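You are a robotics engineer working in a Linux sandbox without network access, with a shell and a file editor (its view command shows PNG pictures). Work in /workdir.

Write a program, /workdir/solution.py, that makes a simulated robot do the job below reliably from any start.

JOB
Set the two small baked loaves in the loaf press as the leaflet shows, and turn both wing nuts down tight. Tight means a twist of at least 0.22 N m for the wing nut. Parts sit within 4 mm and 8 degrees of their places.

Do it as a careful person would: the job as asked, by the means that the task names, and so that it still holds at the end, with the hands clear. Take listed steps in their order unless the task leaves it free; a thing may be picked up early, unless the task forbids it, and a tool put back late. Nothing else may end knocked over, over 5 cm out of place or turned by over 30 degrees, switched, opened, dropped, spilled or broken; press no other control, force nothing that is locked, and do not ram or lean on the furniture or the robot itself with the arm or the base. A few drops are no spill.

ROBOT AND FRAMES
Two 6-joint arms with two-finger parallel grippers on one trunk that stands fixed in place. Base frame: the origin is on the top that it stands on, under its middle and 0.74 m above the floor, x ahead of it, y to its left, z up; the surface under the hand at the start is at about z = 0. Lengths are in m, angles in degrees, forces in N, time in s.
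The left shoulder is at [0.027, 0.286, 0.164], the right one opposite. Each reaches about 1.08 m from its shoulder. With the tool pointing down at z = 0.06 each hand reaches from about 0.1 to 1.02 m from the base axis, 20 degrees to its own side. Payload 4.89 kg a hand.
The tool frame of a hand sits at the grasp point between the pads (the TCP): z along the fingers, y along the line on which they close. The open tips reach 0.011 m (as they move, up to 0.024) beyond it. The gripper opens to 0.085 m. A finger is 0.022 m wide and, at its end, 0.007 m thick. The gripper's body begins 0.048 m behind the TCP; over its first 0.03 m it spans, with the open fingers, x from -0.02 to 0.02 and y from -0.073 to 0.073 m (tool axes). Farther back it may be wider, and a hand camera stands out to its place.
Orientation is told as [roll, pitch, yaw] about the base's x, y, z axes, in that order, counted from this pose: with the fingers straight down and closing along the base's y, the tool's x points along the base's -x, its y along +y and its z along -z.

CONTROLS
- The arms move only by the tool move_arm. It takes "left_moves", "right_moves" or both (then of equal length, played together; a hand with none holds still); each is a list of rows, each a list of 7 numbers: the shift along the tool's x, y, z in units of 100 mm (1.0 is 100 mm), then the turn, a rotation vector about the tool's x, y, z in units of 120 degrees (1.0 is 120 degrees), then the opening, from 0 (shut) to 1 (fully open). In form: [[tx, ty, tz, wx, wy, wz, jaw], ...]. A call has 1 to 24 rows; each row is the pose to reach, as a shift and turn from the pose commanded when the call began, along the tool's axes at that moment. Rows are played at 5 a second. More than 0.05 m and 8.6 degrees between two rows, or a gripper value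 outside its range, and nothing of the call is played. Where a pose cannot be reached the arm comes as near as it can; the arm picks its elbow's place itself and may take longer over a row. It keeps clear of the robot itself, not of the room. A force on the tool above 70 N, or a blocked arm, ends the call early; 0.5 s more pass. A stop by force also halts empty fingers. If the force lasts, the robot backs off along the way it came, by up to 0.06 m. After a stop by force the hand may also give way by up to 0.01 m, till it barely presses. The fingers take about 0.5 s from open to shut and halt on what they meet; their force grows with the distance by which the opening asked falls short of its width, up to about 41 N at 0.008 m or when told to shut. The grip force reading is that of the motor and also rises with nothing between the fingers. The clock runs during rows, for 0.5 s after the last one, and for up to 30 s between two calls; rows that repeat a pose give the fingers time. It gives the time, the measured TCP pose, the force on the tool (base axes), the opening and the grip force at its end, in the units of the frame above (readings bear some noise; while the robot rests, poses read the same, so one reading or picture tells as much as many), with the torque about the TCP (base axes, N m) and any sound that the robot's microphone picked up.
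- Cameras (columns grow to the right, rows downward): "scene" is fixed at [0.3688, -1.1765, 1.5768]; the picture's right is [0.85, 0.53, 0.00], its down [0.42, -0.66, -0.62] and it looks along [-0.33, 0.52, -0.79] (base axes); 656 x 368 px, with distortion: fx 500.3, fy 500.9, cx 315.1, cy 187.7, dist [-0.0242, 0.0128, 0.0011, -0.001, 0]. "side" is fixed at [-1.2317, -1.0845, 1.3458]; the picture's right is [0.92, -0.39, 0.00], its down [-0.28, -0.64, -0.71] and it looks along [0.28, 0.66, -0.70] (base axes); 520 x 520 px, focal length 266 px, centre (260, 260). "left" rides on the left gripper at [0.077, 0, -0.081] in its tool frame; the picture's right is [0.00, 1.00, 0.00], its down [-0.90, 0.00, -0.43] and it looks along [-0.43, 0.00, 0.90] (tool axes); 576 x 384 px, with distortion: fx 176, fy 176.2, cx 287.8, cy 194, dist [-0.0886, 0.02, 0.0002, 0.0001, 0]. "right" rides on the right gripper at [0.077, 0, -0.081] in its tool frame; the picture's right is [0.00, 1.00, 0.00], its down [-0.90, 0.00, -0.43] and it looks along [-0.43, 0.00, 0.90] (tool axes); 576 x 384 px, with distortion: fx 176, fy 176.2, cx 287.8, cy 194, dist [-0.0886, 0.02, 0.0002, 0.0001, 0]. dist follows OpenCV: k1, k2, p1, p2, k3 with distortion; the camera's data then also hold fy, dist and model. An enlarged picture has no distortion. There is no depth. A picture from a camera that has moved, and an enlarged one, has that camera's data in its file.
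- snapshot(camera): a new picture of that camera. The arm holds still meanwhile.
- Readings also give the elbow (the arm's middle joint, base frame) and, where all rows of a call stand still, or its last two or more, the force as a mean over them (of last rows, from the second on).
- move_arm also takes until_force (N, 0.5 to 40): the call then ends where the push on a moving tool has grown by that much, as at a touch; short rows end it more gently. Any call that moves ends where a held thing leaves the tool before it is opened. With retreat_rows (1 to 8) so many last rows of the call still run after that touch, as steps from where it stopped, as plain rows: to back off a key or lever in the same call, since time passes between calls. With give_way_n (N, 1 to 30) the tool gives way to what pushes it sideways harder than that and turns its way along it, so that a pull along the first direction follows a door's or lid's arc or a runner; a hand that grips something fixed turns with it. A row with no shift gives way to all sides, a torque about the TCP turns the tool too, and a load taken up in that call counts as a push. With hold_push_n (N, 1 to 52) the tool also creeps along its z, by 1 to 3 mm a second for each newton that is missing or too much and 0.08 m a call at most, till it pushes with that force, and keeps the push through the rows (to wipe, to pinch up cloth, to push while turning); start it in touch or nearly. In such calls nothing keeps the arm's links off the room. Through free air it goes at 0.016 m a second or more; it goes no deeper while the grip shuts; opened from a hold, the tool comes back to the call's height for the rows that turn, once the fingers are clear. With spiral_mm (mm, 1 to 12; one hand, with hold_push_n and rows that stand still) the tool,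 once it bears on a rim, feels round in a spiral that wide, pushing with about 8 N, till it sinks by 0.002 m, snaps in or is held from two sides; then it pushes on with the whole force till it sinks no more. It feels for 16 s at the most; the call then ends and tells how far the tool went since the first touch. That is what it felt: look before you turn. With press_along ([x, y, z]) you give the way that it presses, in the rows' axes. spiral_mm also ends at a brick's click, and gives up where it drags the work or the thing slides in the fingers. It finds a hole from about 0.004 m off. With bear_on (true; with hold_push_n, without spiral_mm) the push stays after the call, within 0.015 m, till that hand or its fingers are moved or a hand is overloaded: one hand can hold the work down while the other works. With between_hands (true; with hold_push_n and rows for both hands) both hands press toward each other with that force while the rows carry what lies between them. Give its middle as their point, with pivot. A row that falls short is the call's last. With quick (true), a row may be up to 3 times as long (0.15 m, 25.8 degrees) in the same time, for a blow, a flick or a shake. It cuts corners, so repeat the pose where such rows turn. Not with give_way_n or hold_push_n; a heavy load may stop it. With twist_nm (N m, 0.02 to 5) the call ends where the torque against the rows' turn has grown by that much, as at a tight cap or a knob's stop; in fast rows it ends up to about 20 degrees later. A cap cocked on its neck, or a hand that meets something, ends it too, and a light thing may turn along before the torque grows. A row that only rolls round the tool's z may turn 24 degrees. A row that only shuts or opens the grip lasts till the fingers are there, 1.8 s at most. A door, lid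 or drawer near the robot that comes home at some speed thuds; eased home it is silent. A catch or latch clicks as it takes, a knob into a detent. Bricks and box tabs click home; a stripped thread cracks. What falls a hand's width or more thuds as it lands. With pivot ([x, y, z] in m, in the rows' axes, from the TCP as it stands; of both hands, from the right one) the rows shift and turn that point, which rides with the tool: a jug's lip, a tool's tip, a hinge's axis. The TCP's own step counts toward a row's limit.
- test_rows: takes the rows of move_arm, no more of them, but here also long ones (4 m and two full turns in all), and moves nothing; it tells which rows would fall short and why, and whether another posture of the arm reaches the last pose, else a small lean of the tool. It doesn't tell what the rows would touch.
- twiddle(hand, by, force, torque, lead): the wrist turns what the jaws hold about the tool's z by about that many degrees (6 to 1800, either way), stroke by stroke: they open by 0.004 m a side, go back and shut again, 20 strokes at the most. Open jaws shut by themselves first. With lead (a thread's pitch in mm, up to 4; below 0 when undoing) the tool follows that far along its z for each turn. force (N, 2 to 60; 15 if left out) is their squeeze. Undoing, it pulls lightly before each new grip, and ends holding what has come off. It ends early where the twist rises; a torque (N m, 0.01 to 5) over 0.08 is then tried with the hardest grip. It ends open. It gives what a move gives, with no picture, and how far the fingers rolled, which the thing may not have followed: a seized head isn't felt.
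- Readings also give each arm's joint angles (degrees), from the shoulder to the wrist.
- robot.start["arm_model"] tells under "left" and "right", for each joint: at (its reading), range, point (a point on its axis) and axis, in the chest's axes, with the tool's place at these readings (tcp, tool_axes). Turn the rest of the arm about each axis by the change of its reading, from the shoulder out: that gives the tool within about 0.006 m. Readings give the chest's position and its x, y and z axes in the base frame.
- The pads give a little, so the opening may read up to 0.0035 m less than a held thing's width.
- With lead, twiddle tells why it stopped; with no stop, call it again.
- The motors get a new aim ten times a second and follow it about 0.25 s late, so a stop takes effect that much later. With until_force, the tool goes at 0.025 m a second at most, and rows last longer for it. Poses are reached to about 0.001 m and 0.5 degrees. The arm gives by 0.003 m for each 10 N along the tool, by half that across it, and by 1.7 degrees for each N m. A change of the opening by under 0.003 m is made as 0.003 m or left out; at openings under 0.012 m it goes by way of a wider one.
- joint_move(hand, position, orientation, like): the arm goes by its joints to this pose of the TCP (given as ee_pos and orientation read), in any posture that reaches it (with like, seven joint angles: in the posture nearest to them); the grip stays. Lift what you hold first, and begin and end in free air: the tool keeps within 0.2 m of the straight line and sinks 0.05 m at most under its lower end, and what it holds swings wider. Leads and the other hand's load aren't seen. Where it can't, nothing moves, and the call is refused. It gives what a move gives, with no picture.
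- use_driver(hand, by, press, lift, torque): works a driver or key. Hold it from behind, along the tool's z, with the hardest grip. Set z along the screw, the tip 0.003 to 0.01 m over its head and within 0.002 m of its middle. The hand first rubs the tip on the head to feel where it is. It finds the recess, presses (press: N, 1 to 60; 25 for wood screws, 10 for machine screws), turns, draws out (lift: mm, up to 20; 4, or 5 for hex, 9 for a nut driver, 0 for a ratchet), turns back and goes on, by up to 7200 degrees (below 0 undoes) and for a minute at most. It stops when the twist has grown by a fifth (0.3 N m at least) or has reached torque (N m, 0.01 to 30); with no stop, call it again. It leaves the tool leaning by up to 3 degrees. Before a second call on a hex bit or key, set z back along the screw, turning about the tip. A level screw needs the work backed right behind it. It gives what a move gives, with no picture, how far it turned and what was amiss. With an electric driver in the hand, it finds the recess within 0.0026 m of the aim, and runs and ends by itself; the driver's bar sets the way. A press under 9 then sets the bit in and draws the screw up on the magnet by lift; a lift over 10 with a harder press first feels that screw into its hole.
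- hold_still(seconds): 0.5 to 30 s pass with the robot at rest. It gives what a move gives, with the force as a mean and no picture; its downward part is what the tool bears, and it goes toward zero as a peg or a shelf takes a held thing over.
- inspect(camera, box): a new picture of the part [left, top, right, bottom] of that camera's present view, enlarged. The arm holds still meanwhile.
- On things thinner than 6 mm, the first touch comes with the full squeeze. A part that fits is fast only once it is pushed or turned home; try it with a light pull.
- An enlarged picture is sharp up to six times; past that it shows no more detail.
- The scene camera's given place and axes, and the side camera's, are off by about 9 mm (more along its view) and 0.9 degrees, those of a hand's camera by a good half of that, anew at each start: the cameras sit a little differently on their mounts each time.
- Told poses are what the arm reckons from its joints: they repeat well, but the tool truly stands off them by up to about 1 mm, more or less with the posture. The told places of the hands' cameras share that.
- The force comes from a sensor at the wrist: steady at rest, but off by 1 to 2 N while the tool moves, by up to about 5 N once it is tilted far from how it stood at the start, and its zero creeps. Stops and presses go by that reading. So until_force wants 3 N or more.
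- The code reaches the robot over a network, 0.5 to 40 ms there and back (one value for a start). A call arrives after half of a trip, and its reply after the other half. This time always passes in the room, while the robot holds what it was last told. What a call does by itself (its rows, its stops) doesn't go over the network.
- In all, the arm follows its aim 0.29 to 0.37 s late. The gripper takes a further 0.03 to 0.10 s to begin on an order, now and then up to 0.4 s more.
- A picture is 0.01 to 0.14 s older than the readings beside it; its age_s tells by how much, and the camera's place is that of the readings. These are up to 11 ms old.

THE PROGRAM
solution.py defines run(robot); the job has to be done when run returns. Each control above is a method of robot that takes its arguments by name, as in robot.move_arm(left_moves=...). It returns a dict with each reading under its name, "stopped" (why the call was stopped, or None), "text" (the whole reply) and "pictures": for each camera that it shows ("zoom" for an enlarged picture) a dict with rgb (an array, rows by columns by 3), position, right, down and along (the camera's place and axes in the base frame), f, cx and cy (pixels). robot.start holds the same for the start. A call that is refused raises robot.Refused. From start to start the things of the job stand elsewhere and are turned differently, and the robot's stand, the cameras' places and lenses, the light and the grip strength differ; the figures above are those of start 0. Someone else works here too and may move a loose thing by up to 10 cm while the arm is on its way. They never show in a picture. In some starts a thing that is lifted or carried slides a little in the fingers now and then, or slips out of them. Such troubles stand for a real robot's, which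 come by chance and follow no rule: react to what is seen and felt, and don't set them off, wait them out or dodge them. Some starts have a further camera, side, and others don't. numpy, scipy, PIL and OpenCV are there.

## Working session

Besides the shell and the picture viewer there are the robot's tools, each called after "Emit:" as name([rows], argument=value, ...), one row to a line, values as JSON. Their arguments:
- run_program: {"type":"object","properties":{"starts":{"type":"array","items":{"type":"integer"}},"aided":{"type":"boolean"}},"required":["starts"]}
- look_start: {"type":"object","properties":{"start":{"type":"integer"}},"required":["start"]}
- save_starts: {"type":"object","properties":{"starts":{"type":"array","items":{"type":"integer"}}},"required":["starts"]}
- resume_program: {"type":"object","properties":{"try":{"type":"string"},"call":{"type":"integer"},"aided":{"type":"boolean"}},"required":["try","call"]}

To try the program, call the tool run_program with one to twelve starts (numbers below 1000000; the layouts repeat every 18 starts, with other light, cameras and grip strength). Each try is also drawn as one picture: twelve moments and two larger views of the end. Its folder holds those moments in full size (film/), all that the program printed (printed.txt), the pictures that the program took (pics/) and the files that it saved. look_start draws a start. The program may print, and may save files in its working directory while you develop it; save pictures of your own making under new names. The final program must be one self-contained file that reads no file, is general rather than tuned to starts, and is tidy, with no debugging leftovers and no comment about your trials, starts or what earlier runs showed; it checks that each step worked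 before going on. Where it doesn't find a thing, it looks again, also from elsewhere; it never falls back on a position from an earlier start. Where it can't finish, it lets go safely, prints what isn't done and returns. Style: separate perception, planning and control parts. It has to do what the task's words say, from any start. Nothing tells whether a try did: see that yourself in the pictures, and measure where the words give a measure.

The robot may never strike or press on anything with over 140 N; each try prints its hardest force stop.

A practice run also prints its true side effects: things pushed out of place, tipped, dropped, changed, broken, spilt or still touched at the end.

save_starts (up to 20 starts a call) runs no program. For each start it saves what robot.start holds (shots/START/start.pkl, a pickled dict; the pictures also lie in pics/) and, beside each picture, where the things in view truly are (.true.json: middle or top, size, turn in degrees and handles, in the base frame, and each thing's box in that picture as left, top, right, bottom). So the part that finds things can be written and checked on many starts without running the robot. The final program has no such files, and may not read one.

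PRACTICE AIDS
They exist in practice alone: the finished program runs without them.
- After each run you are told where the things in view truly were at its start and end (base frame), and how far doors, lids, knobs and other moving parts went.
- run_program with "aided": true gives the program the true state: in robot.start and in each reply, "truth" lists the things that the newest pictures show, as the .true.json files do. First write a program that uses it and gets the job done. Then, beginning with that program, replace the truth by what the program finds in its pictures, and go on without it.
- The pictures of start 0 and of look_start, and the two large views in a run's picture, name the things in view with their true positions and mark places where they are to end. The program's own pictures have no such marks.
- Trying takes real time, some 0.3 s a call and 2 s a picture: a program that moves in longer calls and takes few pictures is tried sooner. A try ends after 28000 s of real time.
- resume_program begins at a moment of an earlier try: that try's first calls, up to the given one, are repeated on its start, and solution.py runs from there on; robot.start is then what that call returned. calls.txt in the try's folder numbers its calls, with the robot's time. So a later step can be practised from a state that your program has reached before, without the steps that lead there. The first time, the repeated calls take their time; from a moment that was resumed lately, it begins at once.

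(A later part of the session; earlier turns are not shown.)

```bash
cd /workdir && wc -l src/* && cat src/p_planner.py
```

```text
   148 src/a_geometry.py
   313 src/b_edges.py
   103 src/c_shapes.py
   134 src/d_kinds.py
   291 src/e_finder.py
    74 src/f_scene.py
   161 src/l_grips.py
    93 src/m_kinematics.py
   108 src/n_room.py
    33 src/o_paths.py
   345 src/p_planner.py
   153 src/s_arms.py
    50 src/t_mover.py
   165 src/u_surveyor.py
   263 src/v_handler.py
   122 src/w_screwing.py
   184 src/x_job.py
  2740 total


PARKED = {"left": shift(0.3, 0.26, 0.56) @ turn(EZ, -90) @ DOWN, "right": shift(0.3, -0.26, 0.56) @ turn(EZ, 90) @ DOWN}


class Router:
    """Plans collision-free ways for one arm at a time."""
    WANTED, LEAST = 14 * MM, 3 * MM
    LIFTS = (0.0, 0.02, 0.05, 0.08, 0.12, 0.18, 0.26)

    def __init__(self, kinematics, scene):
        self.kinematics, self.scene = kinematics, scene

    def angles(self, hand, T):
        return self.kinematics[hand].solve(T[None])[0][0]

    def reach(self, hand, without=(), floor=0.0, other_pose=None):
        """The reach of a hand while the other one is at a pose, or parked."""
        idle = other(hand)
        balls = arm_balls(self.kinematics[idle], self.angles(idle, PARKED[idle] if other_pose is None else other_pose))
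        return Reach(self.kinematics[hand], Room(self.scene.solids(without), balls), floor)

    def _ascent(self, reach, T, height, gap, load):
        """A pose so much higher to which the straight way is free: right above if that can be, or else aslant. Or None."""
        if height <= 0:
            return T
        need = max(-0.05, min(self.LEAST, reach.check(T[None], gap, load)[1][0] - 2 * MM))
        outward = turn(EZ, heading(T[:3, 3] - reach.kinematics.points[0]))
        for slant, yaw in [(0, 0), *itertools.product((0.5, 1.2), (0, 60, -60, 120, -120, 180))]:
            top = moved(T, height * EZ + min(height, 0.1) * slant * (outward @ turn(EZ, yaw))[:3, 0])
            if reach.check(blend(T, top, np.linspace(0, 1, 12)), gap, load)[1].min() >= need:
                return top
        return None

    def routes(self, hand, poses, target, gap, load=None):
        """Rows that take a hand up, across and down to the target, for each free way; the better ones first."""
        arm, start = self.kinematics[hand], poses[hand]
        held, points = (None, None) if load is None else (load.thing, load.balls)
        floor = 0.0 if held is self.scene.base else self.scene.unknown_height()
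        low, high = (self.reach(hand, [held], level, poses[other(hand)]) for level in (0.0, floor))
        balls = np.vstack(hand_balls(round(gap, 3)) + (() if load is None else (points,)))
        lowest = (placed_balls(np.array([start, target]), balls)[..., 2] - balls[:, 3]).min(1)
        narrow, ends = [], {}
        for detour, lift in itertools.product((False, True), self.LIFTS):
            if lift not in ends:
                ends[lift] = [self._ascent(low, T, floor + self.WANTED + 2 * MM + lift - z, gap, points) for T, z in zip((start, target), lowest)]
            first, last = ends[lift]
            if first is None or last is None:
                continue
            stations = [self.angles(hand, T) for T in (first, last)]
            if detour:
                open_air = self.angles(hand, shift(0.4, PARKED[hand][1, 3], 0.25 + lift) @ DOWN)
                stations.insert(1, np.r_[open_air[:5], (stations[0][5] + stations[1][5]) / 2])
            legs = [by_joints(arm, *ends) for ends in zip(stations, stations[1:])]
            across = np.vstack([np.linspace(a, b, 4 * len(leg)) for a, b, leg in zip(stations, stations[1:], legs)])
            clearance = high.check(arm.poses(across), gap, points)[1]
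            freeing = np.logical_and.accumulate(clearance > np.maximum.accumulate(clearance) - MM)
            clearance = clearance[freeing.sum() - 1:]  # a tight start is of no matter while the way only gets freer
            at_ends = min(clearance[0], clearance[-1]) - MM
            legs = [straight(start, first)] * (distance(start, first) > MM) + legs
            legs += [straight(last, target)] * (distance(last, target) > MM)
            path = [T for leg in legs for T in leg + leg[-1:]]
            if clearance.min() > min(self.WANTED, max(2 * self.LEAST, at_ends)):
                yield path
            elif clearance.min() > min(self.LEAST, max(at_ends, Reach.BLOCKED)):
                narrow.append((clearance.min(), path))
        yield from (path for _, path in sorted(narrow, key=lambda entry: -entry[0]))


@dataclass
class Load:
    """A part in a hand."""
    hand: str
    thing: Thing
    in_hand: np.ndarray  # its pose in the tool frame
    grip: Grip           # the one that it was taken with
    transfer: "Transfer" = None  # the one that it was taken for, while it is worth another try

    @property
    def balls(self):
        return load_balls(self.thing.kind, self.in_hand)


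@dataclass
class Stance:
    """Where a hand takes or leaves a part, and the way up from there."""
    cost: float
    tool: np.ndarray
    variant: np.ndarray
    rise: np.ndarray
    opening: float

    @property
    def up(self):
        return unit(self.rise)

    @property
    def above(self):
        return moved(self.tool, self.rise)


@dataclass
class Transfer:
    thing: Thing
    seat: Seat
    hand: str
    grip: Grip
    pick: Stance
    place: Stance

    @property
    def cost(self):
        return self.grip.cost + self.pick.cost + self.place.cost

    @property
    def outcome(self):
        """The pose in which the part ends."""
        return self.thing.kind.landed(self.seat.pose @ self.place.variant)

    @property
    def handy(self):
        """Whether the grip is a good one, and the hand has room and a good view at the seat."""
        return self.grip.fallen is None and max(self.grip.cost, self.place.cost) < 3


@dataclass
class Drag:
    """A way of leading the base by one of its posts, while its other end trails."""
    thing: Thing
    hand: str
    grip: Grip
    pick: Stance
    trail: np.ndarray  # the poses that the base would pass if it stayed level on the board

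    @property
    def cost(self):
        return self.grip.cost + self.pick.cost

    @property
    def tools(self):
        return shift(z=Planner.FIRST_LIFT) @ self.trail @ self.grip.tool


def trail_towards(T, goal):
    """The level poses of a base that is swung about its rear end towards a goal for its front post, and then drawn up to it."""
    rear = BASE.solids[0].half[0]
    foot, post = transform(T, -rear * EX), transform(goal, STUD_X * MM * EX)
    yaw, pull = heading(T[:3, 0]), max(np.hypot(*(post - foot)[:2]) - rear - STUD_X * MM, 0)
    swung = (heading(post - foot) - yaw + 180) % 360 - 180
    stages = [(share * swung, 0) for share in eased(abs(swung) / 3)] + [(swung, share * pull) for share in eased(pull / 0.015)]
    return np.array([shift(*foot[:2], post[2]) @ turn(EZ, yaw + a) @ shift(x=rear + way) for a, way in [(0, 0)] + stages])


class Planner:
    """Chooses the hand, the grip and the poses with which a part gets to its seat."""
    PICK_RISE, FIRST_LIFT, PLACE_RISE = 0.07, 0.02, 0.025
    SPARES = ((14 * MM, 0.0), (7 * MM, 1.5))  # how much wider the jaws may open, at what cost
    RELEASE_SPARE = 9 * MM
    CHOICES = 12

    def __init__(self, router):
        self.router, self.scene = router, router.scene

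    def _best_stance(self, reach, grip, frame, variants, spare, rise, up=None):
        """The handiest way to hold a part whose pose is any of the variants within a frame, or None."""
        tools = frame @ variants @ grip.tool
        usable = (tools[:, 2, 2] < 0.2) & (np.abs(tools[:, 2, 1]) < 0.6)
        if not usable.any():
            return None
        variants, tools = variants[usable], tools[usable]
        ups = unit(EZ - tools[:, 2:3, 1] * tools[:, :3, 1]) if up is None else np.tile(up, (len(tools), 1))
        costs = (np.degrees(np.arccos(np.clip(-tools[:, 2, 2], -1, 1))) / 40) ** 2
        costs += np.abs(tools[:, 1, 3] - reach.kinematics.points[0, 1]) ** 2
        tightest = np.full(len(tools), Room.FAR)
        opening = grip.opening(spare)
        for height, gap in ((0, grip.width), (0, opening), (10 * MM, opening), (0.5 * rise, opening), (rise, opening)):
            alive = np.flatnonzero(np.isfinite(costs))
            if len(alive) == 0:
                return None
            poses = tools[alive]
            poses[:, :3, 3] += height * ups[alive]
            angles, clearance = reach.check(poses, gap)
            costs[alive] += 0.15 * ((angles[:, 4] - 90) / 60) ** 4 + 0.1 * (angles[:, 5] / 165) ** 8
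            costs[alive[clearance < (1.5 * MM if height else -MM)]] = np.inf
            if height:
                tightest[alive] = np.minimum(tightest[alive], clearance)
        costs += 3 * np.clip(1 - tightest / (10 * MM), 0, 1) ** 2
        k = costs.argmin()
        return Stance(costs[k], tools[k], variants[k], rise * ups[k], opening) if np.isfinite(costs[k]) else None

    def as_gripped(self, kind, T, grip):
        """A part's pose as the fingers go by it: a fallen wing nut counts as lying on the floor with its wings level."""
        if grip.fallen is None:
            return T
        axes, middle = turn(EZ, heading(T[:3, 2]) + 90) @ turn(EX, grip.fallen), transform(T, kind.middle)
        return self.scene.heap(self.scene.of_kind(kind)).level(kind, shift(*middle) @ axes @ shift(*-kind.middle))

    def taking(self, reach, kind, T, grip):
        """The best stance for taking a part that rests at a pose, or None."""
        tilt = angle(T[:3, 2], EZ)
        if kind is NUT and abs(tilt - (grip.fallen or 0)) > (45 if grip.fallen is None else 17):
            return None
        for spare, cost in self.SPARES:
            stance = self._best_stance(reach, grip, self.as_gripped(kind, T, grip), kind.symmetries, spare, self.PICK_RISE)
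            if stance:
                stance.cost += cost
                return stance
        return None

    def leaving(self, reach, seat, grip):
        """The best stance for leaving a part at a seat."""
        release = seat.release_height(grip)
        return self._best_stance(reach, grip, seat.pose @ shift(z=release), seat.variants, self.RELEASE_SPARE,
                                 seat.entry - release + self.PLACE_RISE, seat.pose[:3, 2])

    def transfers(self, thing, seats, without=()):
        """All the ways of bringing a part straight to one of the seats, the best first."""
        found = []
        for hand in HANDS:
            reach = self.router.reach(hand, [thing, *without])
            for grip in GRIPS[thing.kind.name]:
                pick = self.taking(reach, thing.kind, thing.pose, grip)
                for seat in seats if pick else ():
                    place = self.leaving(reach, seat, grip)
                    if place:
                        found.append(Transfer(thing, seat, hand, grip, pick, place))
        return sorted(found, key=lambda transfer: transfer.cost)

    def spots(self, thing, rest, yaws, room, reserved=()):
        """Seats on the board with room round them for a part, the nearest to its present place first."""
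        kind, half = thing.kind, BOARD_SOLID.half
        grid = np.array([(x, y, 2 * half[2]) for x in np.arange(-half[0], half[0], 0.01) for y in np.arange(-half[1], half[1], 0.01)])
        solids, found = [*self.scene.furniture(), *self.scene.bodies([thing]), *reserved], []
        for yaw in yaws:
            lying = kind.lying(rest, yaw)
            points = load_balls(kind, lying)[:, :3]
            lying, points = moved(lying, -EZ * points[:, 2].min()), points[points[:, 2] < points[:, 2].min() + 0.03][::3]
            cells = grid[(np.abs(grid[:, :2]) + np.abs(points[:, :2]).max(0) < half[:2] + 0.1 * kind.radius).all(1)]
            outlines = transform(self.scene.board, cells[:, None] + points * [1, 1, 0] + 0.005 * EZ)
            gaps = np.min([solid.distances(outlines.reshape(-1, 3)) for solid in solids], 0).reshape(outlines.shape[:2]).min(1)
            turned = min(turn_between(self.scene.board @ lying @ symmetry, thing.pose) for symmetry in kind.symmetries)
            costs = np.linalg.norm(transform(self.scene.board, cells) - thing.middle, axis=1) / 0.1 + turned / 60
            costs += 4 * np.clip(1 - gaps / room, 0, 1) ** 2
            found += [(costs[k], cells[k], lying) for k in np.argsort(costs)[:40:10] if gaps[k] > 6 * MM]
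        return [Seat(kind, None, self.scene.board @ shift(*cell), entry=0.0, release=0.5 * MM, any_turn=kind.is_round or kind is NUT,
                     ways=lying @ kind.symmetries) for _, cell, lying in sorted(found, key=lambda entry: entry[0])]

    def dumps(self, thing):
        """Seats on the board at which a part may just be got out of the hand."""
        for rest in thing.kind.landings:
            yield from self.spots(thing, rest, np.arange(0, max(rest.period, 1), 30), 0.06)[:24]

    def base_is_steady(self, base):
        """Whether the base lies level, with its studs over what carries it."""
        studs = transform(base.pose, [(side * STUD_X * MM, 0, 0) for side in (-1, 1)] + [(0, side * 0.03, 0) for side in (-1, 1)])
        return bool(np.abs(self.scene.floor().heights(studs) - studs[:, 2]).max() < 2.5 * MM)

    def level_places(self, base):
        return self.spots(base, BASE.rests[0], np.arange(0, 180, 7.5), 0.035)[:30]

    def lifts(self, base, places):
        """Transfers of the whole base to one of the places."""
        for seat in places:
            yield from (transfer for transfer in self.transfers(base, [seat])[:2] if transfer.cost < 3)

    def drags(self, base, places, cost):
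        """Ways of bringing one end of the base towards one of the places; the end with the longer way comes first."""
        outline = np.vstack([BASE.skin[BASE.skin[:, 2] < SEAT_Z * MM] + rise * EZ for rise in (-0.01, 0)])
        room, post = Room(self.scene.furniture() + self.scene.bodies([base]), ()), shift(x=STUD_X * MM)
        for seat in places:
            goal = min(seat.pose @ seat.variants, key=lambda T: turn_between(T, base.pose))
            trails = [(trail_towards(base.pose @ variant, goal @ variant), variant) for variant in BASE.symmetries]
            for trail, variant in sorted(trails, key=lambda entry: -distance(*entry[0][[0, -1]] @ post)):
                gaps = room.clearance(placed_balls(trail, outline), np.zeros(len(outline)), floor=-1.0)
                if distance(*trail[[0, -1]] @ post) > 0.012 and gaps.min() > min(6 * MM, gaps[0] - MM):
                    yield from sorted(self._drags_along(base, variant, trail), key=cost)

    def _drags_along(self, base, variant, trail):
        for hand, grip in itertools.product(HANDS, POST_GRIPS):
            reach = self.router.reach(hand, [base])
            drag = Drag(base, hand, grip, self._best_stance(reach, grip, base.pose, variant[None], 0.025, self.PICK_RISE), trail)
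            if drag.pick and reach.check(np.array([*drag.tools, trail[-1] @ grip.tool]), drag.pick.opening)[1].min() > 5 * MM:
                yield drag

    def removals(self, thing, rests, reserved=(), most=8):
        """Transfers that bring a part to a free spot, for one rest after the other."""
        for rest in rests:
            spots = self.spots(thing, rest, np.arange(0, max(rest.period, 1), 45), 0.09, reserved)[:32]
            yield from sorted(self.transfers(thing, spots), key=lambda first: first.cost + 0.03 * spots.index(first.seat))[:most]

    def stagings(self, thing, seats):
        """Pairs of transfers that bring a part to a free spot, and from there to one of the seats."""
        kind, found = thing.kind, []
        for first in self.removals(thing, kind.landings):
            staged = Thing(kind, first.outcome)
            found += [(first, second) for second in self.transfers(staged, seats, [thing])[:1]]
        return found

    def is_clear(self, seat, thing):
        """Whether no other loose part lies in the way into a seat."""
        others = Ground([solid for near in self.scene.known([thing]) if not near.placed for solid in near.solids()])
        return all(others.gap(seat.kind, seat.pose @ shift(z=height)) > 2 * MM for height in (0, seat.entry))

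    def awkwardness(self, kind, T, without):
        """How far the best grip that a part allows in a pose is from a plain one from its top."""
        reaches = [self.router.reach(hand, without) for hand in HANDS]
        grips = sorted(GRIPS[kind.name], key=lambda grip: grip.awkwardness)
        return next((grip.awkwardness for grip in grips if any(self.taking(reach, kind, T, grip) for reach in reaches)), np.inf)

    def shifts(self, thing):
        """Transfers for a part that is stuck: its own to where it can be taken better, and those of neighbours that are in the way."""
        kind, now = thing.kind, self.awkwardness(thing.kind, thing.pose, [thing])
        removals = list(self.removals(thing, kind.landings + [rest for rest in kind.rests if not rest.usual], most=None))
        gains = [(now - self.awkwardness(kind, own.outcome, [thing]), own) for own in {own.seat: own for own in removals[::-1]}.values()]
        gains.sort(key=lambda entry: 0.1 * entry[1].cost - entry[0])
        yield from (own for gain, own in gains[:self.CHOICES] if gain > 0)
        for near in sorted(self.scene.known([thing]), key=lambda near: distance(near.pose, thing.pose)):
            if not near.placed and self.awkwardness(kind, thing.pose, [thing, near]) < now:
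                yield from self.removals(near, near.kind.landings)
        yield from (own for gain, own in gains[:self.CHOICES] if gain == 0)

    def choices(self, things, seats, cost):
        """Transfers that get one of the parts on towards one of the seats. Those that end handily there come first."""
        tasks = [(thing, [seat for seat in seats if self.is_clear(seat, thing)]) for thing in things]
        straight_ones = sorted((transfer for task in tasks for transfer in self.transfers(*task)), key=cost)
        yield from [transfer for transfer in straight_ones if transfer.handy][:self.CHOICES]
        staged = sorted((pair for task in tasks for pair in self.stagings(*task)), key=lambda pair: cost(pair[0]) + 2 * pair[1].cost)
        yield from [first for first, second in staged if second.handy][:self.CHOICES]
        yield from [transfer for transfer in straight_ones if not transfer.handy][:self.CHOICES]
        yield from [first for first, second in staged if not second.handy][:self.CHOICES]
        for thing in things:
            yield from self.shifts(thing)

    def turnings(self, axis, grip, gap, yaws, sweep):
        """The hands and yaws from which a grip has room to turn clockwise about an axis, the best first."""
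        found = []
        for hand in HANDS:
            reach = self.router.reach(hand, self.scene.of_kind(NUT))
            for first in yaws:
                tools = np.array([axis @ turn(EZ, yaw) @ grip.tool for yaw in np.linspace(first, first - sweep, 13)])
                angles, clearance = reach.check(tools, gap)
                rolls = angles[:, 5]
                if np.ptp(rolls) < sweep + 5 and clearance.min() > MM:
                    found.append((1e-5 * np.abs(rolls).max() + 0.01 * distance(axis, PARKED[hand]) - clearance.min(), hand, first))
        return [entry[1:] for entry in sorted(found)]
```

```bash
cd /workdir && cat src/x_job.py
```

```text
# ======================================================================================
# The job
# ======================================================================================

Step = collections.namedtuple("Step", "name is_done work")


class Job:
    """Always works on the first of the leaflet's steps that is not done, and sets things in order after each setback."""
    ROUNDS = 24

    def __init__(self, robot):
        start = robot.start
        chest = pose(np.array(start["chest axes"]).T, start["chest position"])
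        kinematics = {hand: Kinematics(start["arm_model"][hand], chest) for hand in HANDS}
        self.arms = Arms(robot)
        self.scene = Scene([arm.points[0] for arm in kinematics.values()])
        self.planner = Planner(Router(kinematics, self.scene))
        self.mover = Mover(self.arms, self.planner.router)
        self.surveyor = Surveyor(self.mover, {hand: HandCamera(self.arms, hand) for hand in HANDS}, self.scene)
        self.handler = Handler(self.mover, self.surveyor, self.planner)
        self.doubts = collections.Counter()  # how often each part has been gone for with each hand and grip
        self.steps = self._steps()

    def _steps(self):
        base, moulds, plates, sides = self.scene.base, self.scene.of_kind(MOULD), self.scene.of_kind(PLATE), (-1, 1)
        nuts = [Screwing(self.handler, nut_seat(base, side)) for side in sides]
        return [
            Step("finding the parts", lambda: self.surveyor.calibrated, self.surveyor.survey),
            Step("setting the base level", lambda: base.placed, self._steady_base),
            self._filling("the moulds", [mould_seat(base, side) for side in sides]),
            self._filling("the loaves", [loaf_seat(mould) for mould in moulds]),
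            self._filling("the pressing plates", [plate_seat(mould) for mould in moulds]),
            self._filling("the spacers", [spacer_seat(plate) for plate in plates]),
            self._filling("the bar", [bar_seat(base)]),
            self._filling("the washers", [washer_seat(base, side) for side in sides]),
            self._filling("the wing nuts", [nut.seat for nut in nuts]),
            Step("running the wing nuts down", lambda: all(nut.seated for nut in nuts), lambda: min(nuts, key=lambda nut: nut.seated).run_down()),
            Step("tightening the wing nuts", lambda: all(nut.tight for nut in nuts), lambda: min(nuts, key=lambda nut: nut.tight).tighten()),
        ]

    def _filling(self, name, seats):
        return Step(name, lambda: all(seat.thing for seat in seats), lambda: self._fill_one([seat for seat in seats if not seat.thing]))

    def undone(self):
        return [step for step in self.steps if not step.is_done()]

    def work(self):
        rounds, setbacks, shaken = collections.Counter(), collections.Counter(), False
        while self.undone():
            step = self.undone()[0]
            rounds[step.name] += 1
            if rounds[step.name] > self.ROUNDS:
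                raise Unfinished("it has been tried too often")
            try:
                if shaken:
                    self._recover(look_round=setbacks[step.name] % 3 == 0)
                    shaken = False
                if not step.is_done():
                    step.work()
            except (Setback, ArithmeticError, LookupError, ValueError) as setback:
                setbacks[step.name], shaken = setbacks[step.name] + 1, True
                print(f"Setback: {setback}.")

    def _recover(self, look_round):
        self.handler.withdraw()
        if self.surveyor.calibrated:
            if self.scene.base.lost:
                self.surveyor.search(self.scene.base)
            if self.mover.load:
                self.handler.unload()
            if look_round:
                self.surveyor.refresh()

    def _cost(self, plan):
        """The cost of a transfer or a drag, with what speaks against trying the same again and against changing hands."""
        return plan.cost + 0.5 * self.doubts[plan.thing, plan.hand, id(plan.grip)] + 0.2 * (plan.hand != self.handler.hand)

    def _note_try(self, plan):
        self.doubts[plan.thing, plan.hand, id(plan.grip)] += 1

    def _tries(self, thing):
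        return sum(count for (tried, *_), count in self.doubts.items() if tried is thing)

    def _carry_out(self, transfers):
        """Carries out the first of the transfers for which there are ways. Tells whether there was one."""
        transfer = next(filter(self.mover.rehearses, transfers), None)
        if transfer:
            self._note_try(transfer)
            if transfer.seat.hidden:
                self.handler.preview(transfer)
            self.handler.pick(transfer)
            self.handler.place(transfer.seat, transfer.grip, transfer.place)
        return transfer is not None

    def _steady_base(self):
        """Brings a base that overhangs the board onto it: at first as a whole, or else end by end."""
        base = self.scene.base
        if base.lost:
            self.surveyor.search(base)
        tries = self._tries(base)
        if tries < 8 and not self.planner.base_is_steady(base):
            for seat in self.planner.level_places(base)[:1]:
                self._make_room(seat.pose @ seat.variants[0])
            places = self.planner.level_places(base)
            ways = (self._drag_base, self._lift_base) if tries else (self._lift_base, self._drag_base)
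            if any(way(base, places) for way in ways):
                return
        self._make_room(base.pose)
        base.placed = True

    def _lift_base(self, base, places):
        lifted = self._carry_out(itertools.islice(self.planner.lifts(base, places), Planner.CHOICES))
        if lifted:
            self.handler.refit(base)
        return lifted

    def _drag_base(self, base, places):
        for drag in itertools.islice(self.planner.drags(base, places, self._cost), 2 * Planner.CHOICES):
            self.mover.park(other(drag.hand))
            if self.mover.way(drag.hand, drag.pick.above, [drag.pick.tool, *thinned(drag.tools, 10)]):
                self._note_try(drag)
                self.handler.drag(drag)
                return True
        return False

    def _make_room(self, place):
        """Stands aside the wing nuts that lie so close to the base's place that the filled press would hem them in."""
        slab, standing = BASE.solids[0].at(place), [rest for rest in NUT.landings if rest.tilt < 45]
        for nut in self.scene.of_kind(NUT):
            if nut.pose is None or self._tries(nut) > 3:
                continue
            if nut.lost:
                self.surveyor.search(nut)
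            if nut.pose[2, 2] < 0.7 and slab.distances(nut.middle[None])[0] < 0.07:
                self._carry_out(self.planner.removals(nut, standing, [slab]))

    def _fill_one(self, seats):
        """Brings a part on towards one of the empty seats."""
        loose = [thing for thing in self.scene.of_kind(seats[0].kind) if not thing.placed]
        for thing in loose:
            if thing.lost and self._turns_up_seated(thing, seats):
                return
        if not self._carry_out(self.planner.choices([thing for thing in loose if not thing.lost], seats, self._cost)):
            for thing in loose:
                self.scene.lose(thing)
            raise Setback(f"no hand can take a {loose[0].kind.name} where it lies")

    def _turns_up_seated(self, thing, seats):
        """Looks for a lost part, and tells whether it has ended in one of the seats."""
        near = [seat for seat in seats if thing.pose is not None and np.hypot(*(seat.pose[:3, 3] - thing.middle)[:2]) < 0.04]
        if not any(self.handler.look_into(seat, thing) for seat in near):
            self.surveyor.search(thing)
            for seat in seats:
                if seat.holds(thing.pose):
                    seat.book(thing)
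        return thing.placed

    def _empty_hand(self):
        if self.mover.load:
            self.mover.load.transfer = None
            self.handler.unload()

    def clear_hands(self):
        """Puts down whatever is held, and takes both hands up out of the way."""
        withdraw = self.handler.withdraw
        for action in (withdraw, self._empty_hand, withdraw, *(functools.partial(self.mover.park, hand) for hand in HANDS)):
            try:
                action()
            except Setback as setback:
                print(f"While clearing the hands: {setback}.")


def run(robot):
    job = Job(robot)
    try:
        job.work()
        print("The loaves are in the press, and both wing nuts are tight.")
    except Unfinished as reason:
        print(f"Not done, because {reason}: {', '.join(step.name for step in job.undone())}.")
    finally:
        job.clear_hands()
```

```bash
cd /workdir && cat src/v_handler.py src/t_mover.py
```

```text
def around(kind, T, border):
    """Corners of a box that holds a part and a border round it."""
    low, high = kind.shape.corners.min(0) - border, kind.shape.corners.max(0) + border
    return transform(T, np.array(list(itertools.product(*zip(low, high)))))


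class Handler:
    """Takes parts up and sets them into their seats, one at a time."""
    # Where a blocked part is tried, along the camera's sight and across it; distances along it are seen less well.
    PROBES = 1.2 * MM * np.array(sorted(itertools.product(range(-3, 4), range(-2, 3)), key=lambda cell: np.hypot(cell[0], 1.5 * cell[1])))
    PROBES_PER_PASS = (5, 19)

    def __init__(self, mover, surveyor, planner):
        self.mover, self.surveyor, self.planner = mover, surveyor, planner
        self.arms, self.scene = mover.arms, planner.scene
        self.hand = None  # the one that worked last

    def lose(self, thing, why):
        self.scene.lose(thing)
        raise Setback(f"a {thing.kind.name} {why}")

    def refit(self, thing, earlier=()):
        """Takes a close look at a resting part and corrects its pose."""
        view = self.surveyor.look(self.hand, around(thing.kind, thing.pose, 10 * MM))
        hold = thing.resting_belief()
        fit = self.scene.fitted(thing, [view], thing.pose, 4 * MM, hold)
        if fit.score < thing.kind.least_score:
            self.scene.refute(thing)
            raise Setback(f"a {thing.kind.name} is not where it was")
        thing.pose = self.scene.fitted(thing, [view, *earlier], fit.pose, 1.5 * MM, hold).pose if earlier else fit.pose
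        return view

    def pick(self, transfer):
        hand, thing, grip, stance = transfer.hand, transfer.thing, transfer.grip, transfer.pick
        self.hand, thing.pose = hand, thing.pose @ stance.variant

        def tool(height=0.0):
            return moved(self.planner.as_gripped(thing.kind, thing.pose, grip) @ grip.tool, height * stance.up)

        self.mover.park(other(hand))
        self.arms.opening[hand] = stance.opening
        self.mover.travel(hand, stance.above)
        above = self.refit(thing)
        if distance(tool(), stance.tool) > 5 * MM or turn_between(tool(), stance.tool) > 8:
            raise Setback(f"a {thing.kind.name} lies otherwise than was planned for")
        self.arms.go(hand, tool(Planner.PICK_RISE - 0.01))
        if self.mover.feel(hand, tool(1.5 * MM), 6, 5 * MM) and distance(self.arms.aim[hand], tool()) > 4.5 * MM:
            raise Setback(f"the fingers met something on the way to a {thing.kind.name}")
        self.arms.settle(hand)
        self.refit(thing, [above])
        self._shut(grip, tool(0.0 if grip.fallen is None else -MM))
        if self.arms.squeeze(hand) < grip.least_squeeze:
            raise Setback(f"the grip is too weak to lift a {thing.kind.name}")
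        self.mover.load = Load(hand, thing, inverse(tool()) @ thing.pose, grip, transfer)
        self._check_hold()
        self.mover.slide(hand, Planner.FIRST_LIFT * EZ, 0.01)
        self._check_hold()

    def drag(self, drag):
        """Raises one end of the base and sets it down at the end of a trail. Where the base then lies has to be seen anew."""
        hand, tools = drag.hand, drag.tools
        try:
            self.pick(drag)
            if not self.arms.play(hand, straight(self.arms.aim[hand], tools[0], 0.01) + list(tools[1:])):
                drag.thing.pose = drag.trail[-1]
                self.mover.feel(hand, moved(drag.trail[-1] @ drag.grip.tool, -2 * MM * EZ), 7, 3 * MM)
        finally:
            self.mover.load = None
            self.scene.lose(drag.thing)
            self.arms.set_jaws(hand, drag.pick.opening)
        self.mover.slide(hand, Planner.PICK_RISE * EZ, 0.015)
        self.arms.settle(hand)

    def _shut(self, grip, tool):
        """Closes on a soft part just enough to hold it, and on anything else at first gently and then hard."""
        hand = self.hand
        self.arms.go(hand, tool @ shift(z=finger_reach(grip.width) - finger_reach(grip.width + grip.give)))
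        if grip.give:
            self.arms.opening[hand] = grip.width
            self.arms.play(hand, [tool] * 3)
        else:
            for opening in (grip.width + 2 * MM, grip.width - 3 * MM, 0.0):
                self.arms.set_jaws(hand, opening)

    def _look_at_load(self):
        load = self.mover.load
        return self.surveyor.look(load.hand, around(load.thing.kind, load.thing.pose, 8 * MM))

    def _check_hold(self):
        """Makes sure that the jaws are still on the part, and moves its record along with the hand."""
        load = self.mover.load
        thing = load.thing
        thing.pose = self.arms.pose(load.hand) @ load.in_hand
        if load.grip.give:
            held = top_likeness(thing.kind, thing.pose, self._look_at_load()) > 0.35
        elif load.grip.width < 6 * MM:
            held = self._measure_hold(self._look_at_load())
        else:
            held = abs(self.arms.gap(load.hand) - load.grip.width + MM) < 4.5 * MM
        if not held:
            self.mover.load = None
            self.lose(thing, "is not between the fingers")

    def _measure_hold(self, view):
        """Corrects the held part's pose in the hand, also if it has slid. Tells whether it is seen there."""
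        load, tool = self.mover.load, view.tool
        thing, guess = load.thing, tool @ load.in_hand
        fit = self.scene.fitted(thing, [view], guess, 2.5 * MM, belief([1.5 * MM, 0.4 * MM, 0.5 * MM], [1.5, 2, 1.5], tool))
        loose = belief([5 * MM, 0.4 * MM, 5 * MM], [2, 8, 2], tool)
        for x, z in ((0, 0), (0, 5), (0, 10), (5, 2), (-5, 2)):
            slid = self.scene.fitted(thing, [view], moved(guess, tool[:3, :3] @ [x * MM, 0, z * MM]), 5 * MM, loose)
            if slid.score > fit.score + (0.2 if slid.pose[2, 3] > guess[2, 3] + 1.5 * MM else 0.06):
                fit = slid
        if fit.score > thing.kind.least_score:
            thing.pose, load.in_hand = fit.pose, inverse(tool) @ fit.pose
        return fit.score > thing.kind.least_score

    def measure_base(self, correct=True):
        """Makes sure in a wide view that the base is still there, and corrects its pose."""
        base = self.scene.base
        view = self.surveyor.look(self.hand, around(BASE, base.pose, 10 * MM), tiles=2)
        fit = self.scene.fitted(base, [view], base.pose, 3 * MM, belief([1.5 * MM, 1.5 * MM, 0.15 * MM], [0.1, 0.1, 0.5]))
        if fit.score < BASE.least_score:
            self.lose(base, "is not where it was")
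        if correct:
            self.scene.record(base, fit.pose)

    def measure_host(self, seat, view):
        """Corrects the pose of the part that carries a seat, if a close view shows enough of it."""
        aside, up, yaw = {BASE.name: (0.6, 0.15, 0.1), MOULD.name: (1.2, 0.15, 0.5), PLATE.name: (0.7, 0.7, 0.5)}[seat.host.kind.name]
        fit = self.scene.fitted(seat.host, [view], seat.host.pose, 2.5 * MM, belief([aside * MM, aside * MM, up * MM], [0.1, 0.1, yaw]))
        if fit.score > seat.host.kind.least_score:
            self.scene.record(seat.host, fit.pose)

    def preview(self, transfer):
        """Measures a seat with the empty hand, from where the hand will stand with the part."""
        hand, seat = transfer.hand, transfer.seat
        self.mover.park(other(hand))
        self.hand, self.arms.opening[hand] = hand, transfer.grip.opening(Planner.RELEASE_SPARE)
        self.mover.travel(hand, transfer.place.above)
        self.measure_base()
        self.measure_host(seat, self.surveyor.look(hand, around(seat.kind, seat.pose, 12 * MM)))

    def _sight(self, seat, planned):
        """Measures the held part and its seat in one view, and returns the grip as it truly is."""
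        load = self.mover.load
        thing = load.thing
        points = np.vstack([around(thing.kind, seat.pose @ seat.variants[0], 12 * MM), around(thing.kind, thing.pose, 8 * MM)])
        view = self.surveyor.look(self.hand, points)
        if not (planned.give or self._measure_hold(view) or seat.host is None):
            raise Setback(f"a {thing.kind.name} is not seen to be held rightly")
        if seat.host is not None and not seat.hidden:
            self.measure_host(seat, view)
        return replace(planned, tool=inverse(unspun(load.in_hand, inverse(planned.tool)) if seat.any_turn else load.in_hand))

    def place(self, seat, planned, stance):
        """Brings the held part over a seat, lowers it in and lets it go."""
        hand, thing, hover = self.hand, self.mover.load.thing, seat.entry + (12 * MM if planned.give else 6 * MM)
        try:
            self.mover.travel(hand, stance.above)
        finally:
            self._check_hold()
        if seat.host is not None:
            self.measure_base(correct=not seat.hidden)
        grip = self._sight(seat, planned)
        for count in self.PROBES_PER_PASS:
            self._carry(seat.tool(stance.variant, grip, hover), settle=True)
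            grip = self._sight(seat, planned)
            self._carry(seat.tool(stance.variant, grip, hover))
            if self._insert(seat, seat.tool(stance.variant, grip, seat.release_height(grip)), self.PROBES[:count]):
                break
        else:
            raise Setback(f"a {seat.kind.name} does not go into its place")
        self.arms.set_jaws(hand, grip.opening(Planner.RELEASE_SPARE))
        self.mover.load = None
        sunk = min(0.0, (seat.pose @ stance.variant - thing.pose)[:3, 3] @ stance.up)
        thing.pose = thing.kind.landed(moved(thing.pose, sunk * stance.up))
        self.mover.slide(hand, stance.rise + 0.02 * stance.up, 0.015)
        self.arms.settle(hand)
        if seat.host is not None and not self.finds_seated(seat, thing):
            self.lose(thing, "is not seen in its place")

    def _carry(self, tool, settle=False):
        self.arms.go(self.hand, tool, 0.01)
        if settle:
            self.arms.settle(self.hand)
        self._check_hold()

    def _insert(self, seat, release, probes):
        """Lowers the held part to where it is let go, feeling round for the way in if it is blocked. Tells whether it got there."""
        up = seat.pose[:3, 2]
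        ahead = unit(np.cross(release[:3, 1], up))

        def height():
            return (self.arms.pose(self.hand) - release)[:3, 3] @ up

        for aside in probes @ [ahead, np.cross(up, ahead)]:
            if aside.any():
                self._carry(moved(release, aside + (height() + 2.5 * MM) * up))
            self.mover.feel(self.hand, moved(release, aside - 1.5 * MM * seat.firm * up), 4, 2 * MM)
            self._check_hold()
            if seat.host is None or height() < 2 * MM:
                return True
        return False

    def finds_seated(self, seat, thing):
        """Looks whether a part sits in a seat, and books it there if it does."""
        kind = thing.kind
        upright = [T for T in seat.pose @ kind.symmetries if T[2, 2] > 0]
        seated = unspun(seat.pose, thing.pose) if seat.any_turn else min(upright, key=lambda T: turn_between(T, thing.pose))
        view = self.surveyor.look(self.hand, around(kind, seated, 15 * MM))
        fit = self.scene.fitted(thing, [view], seated, 3 * MM, belief([1.2 * MM, 1.2 * MM, 0.4 * MM], [0.7, 0.7, 3]))
        if fit.score > kind.least_score and top_likeness(kind, fit.pose, view) > 0.4:
            self.scene.record(thing, fit.pose)
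            seat.book(thing)
        return thing.placed

    def look_into(self, seat, thing):
        """Goes to see whether a part that was lost near a seat has ended in it."""
        place = seat.pose[:3, 3] + seat.entry * EZ
        self.hand = HANDS[bool(place[1] < 0)]
        if not self.surveyor.stand_over(self.hand, place, heading(seat.pose[:3, 1] * np.sign(seat.pose[0, 1])), 10, 0.17):
            return False
        self.measure_base()
        return self.finds_seated(seat, thing)

    def unload(self):
        """Tries once more to bring the held part to the seat that it was taken for, or else puts it down."""
        load = self.mover.load
        self.hand, transfer, load.transfer = load.hand, load.transfer, None
        self.mover.park(other(load.hand))
        grip = replace(load.grip, tool=inverse(load.in_hand))
        seats = [transfer.seat] if transfer and transfer.seat.host is not None else []
        reach = self.mover.router.reach(load.hand, [load.thing])
        for seat in itertools.chain(seats, self.planner.dumps(load.thing)):
            stance = self.planner.leaving(reach, seat, grip)
            if stance and self.mover.way(load.hand, stance.above, [stance.tool]):
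                return self.place(seat, grip, stance)
        self._let_down()

    def _let_down(self):
        """Lowers the held part straight down until it meets something, and leaves it there."""
        load = self.mover.load
        self.mover.feel(load.hand, moved(self.arms.aim[load.hand], -EZ * transform(load.thing.pose, load.thing.kind.skin)[:, 2].min()), 4, 5 * MM)
        self._check_hold()
        self.arms.set_jaws(load.hand, load.grip.opening(Planner.RELEASE_SPARE))
        self.mover.load = None
        self.lose(load.thing, "had to be put down where it was")

    def withdraw(self):
        """Frees the working hand after a setback."""
        hand = self.hand
        if hand is None:
            return
        if self.mover.load is None and self.arms.opening[hand] < self.arms.gap(hand) + MM:
            self.arms.set_jaws(hand, self.arms.gap(hand) + 0.012)
        if self.arms.aim[hand][2, 3] < 0.25:
            self.mover.slide(hand, 0.045 * EZ)
        self.arms.settle(hand)
        if self.mover.load:
            self._check_hold()


class Mover:
    """Takes one hand at a time along planned routes, with the other one out of the way."""
    ROUTES_TRIED = 6

    def __init__(self, arms, router):
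        self.arms, self.router = arms, router
        self.load = None

    def _routes(self, hand, target):
        load = self.load if self.load and self.load.hand == hand else None
        gap = max(self.arms.gap(hand), self.arms.opening[hand])
        return itertools.islice(self.router.routes(hand, self.arms.aim, target, gap, load), self.ROUTES_TRIED)

    def way(self, hand, target, onward=()):
        """A route to a pose that the robot expects to manage, as it does the poses after it; or None."""
        room = Arms.ROWS_PER_CALL - len(onward)
        return next((path for path in self._routes(hand, target) if self.arms.can_play(hand, thinned(path, room) + list(onward))), None)

    def travel(self, hand, target):
        """Goes to a pose and comes to rest there."""
        path = self.way(hand, target)
        if path is None:
            raise Setback(f"the {hand} hand finds no free way")
        stopped = self.arms.play(hand, path)
        self.arms.settle(hand)
        if stopped:
            raise Setback(f"the {hand} hand was stopped on its way")

    def park(self, hand):
        if distance(self.arms.aim[hand], PARKED[hand]) > 0.01:
            self.travel(hand, PARKED[hand])

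    def rehearses(self, transfer):
        """Whether there are ways for the whole of a transfer."""
        hand, pick, place = transfer.hand, transfer.pick, transfer.place
        self.park(other(hand))
        load = Load(hand, transfer.thing, inverse(transfer.grip.tool), transfer.grip)
        lifted = {**self.arms.aim, hand: moved(pick.tool, Planner.FIRST_LIFT * EZ)}
        carries = itertools.islice(self.router.routes(hand, lifted, place.above, load.grip.width, load), 2)
        return any(self.way(hand, pick.above, [pick.tool, *thinned(carry, 12), place.tool]) for carry in carries)

    def slide(self, hand, offset, step=0.03):
        """Moves the tool straight by an offset."""
        self.arms.go(hand, moved(self.arms.aim[hand], offset), step)

    def feel(self, hand, target, force, step):
        """Moves slowly towards a pose; tells whether it met something on the way."""
        return bool(self.arms.go(hand, target, step, until_force=force))
```

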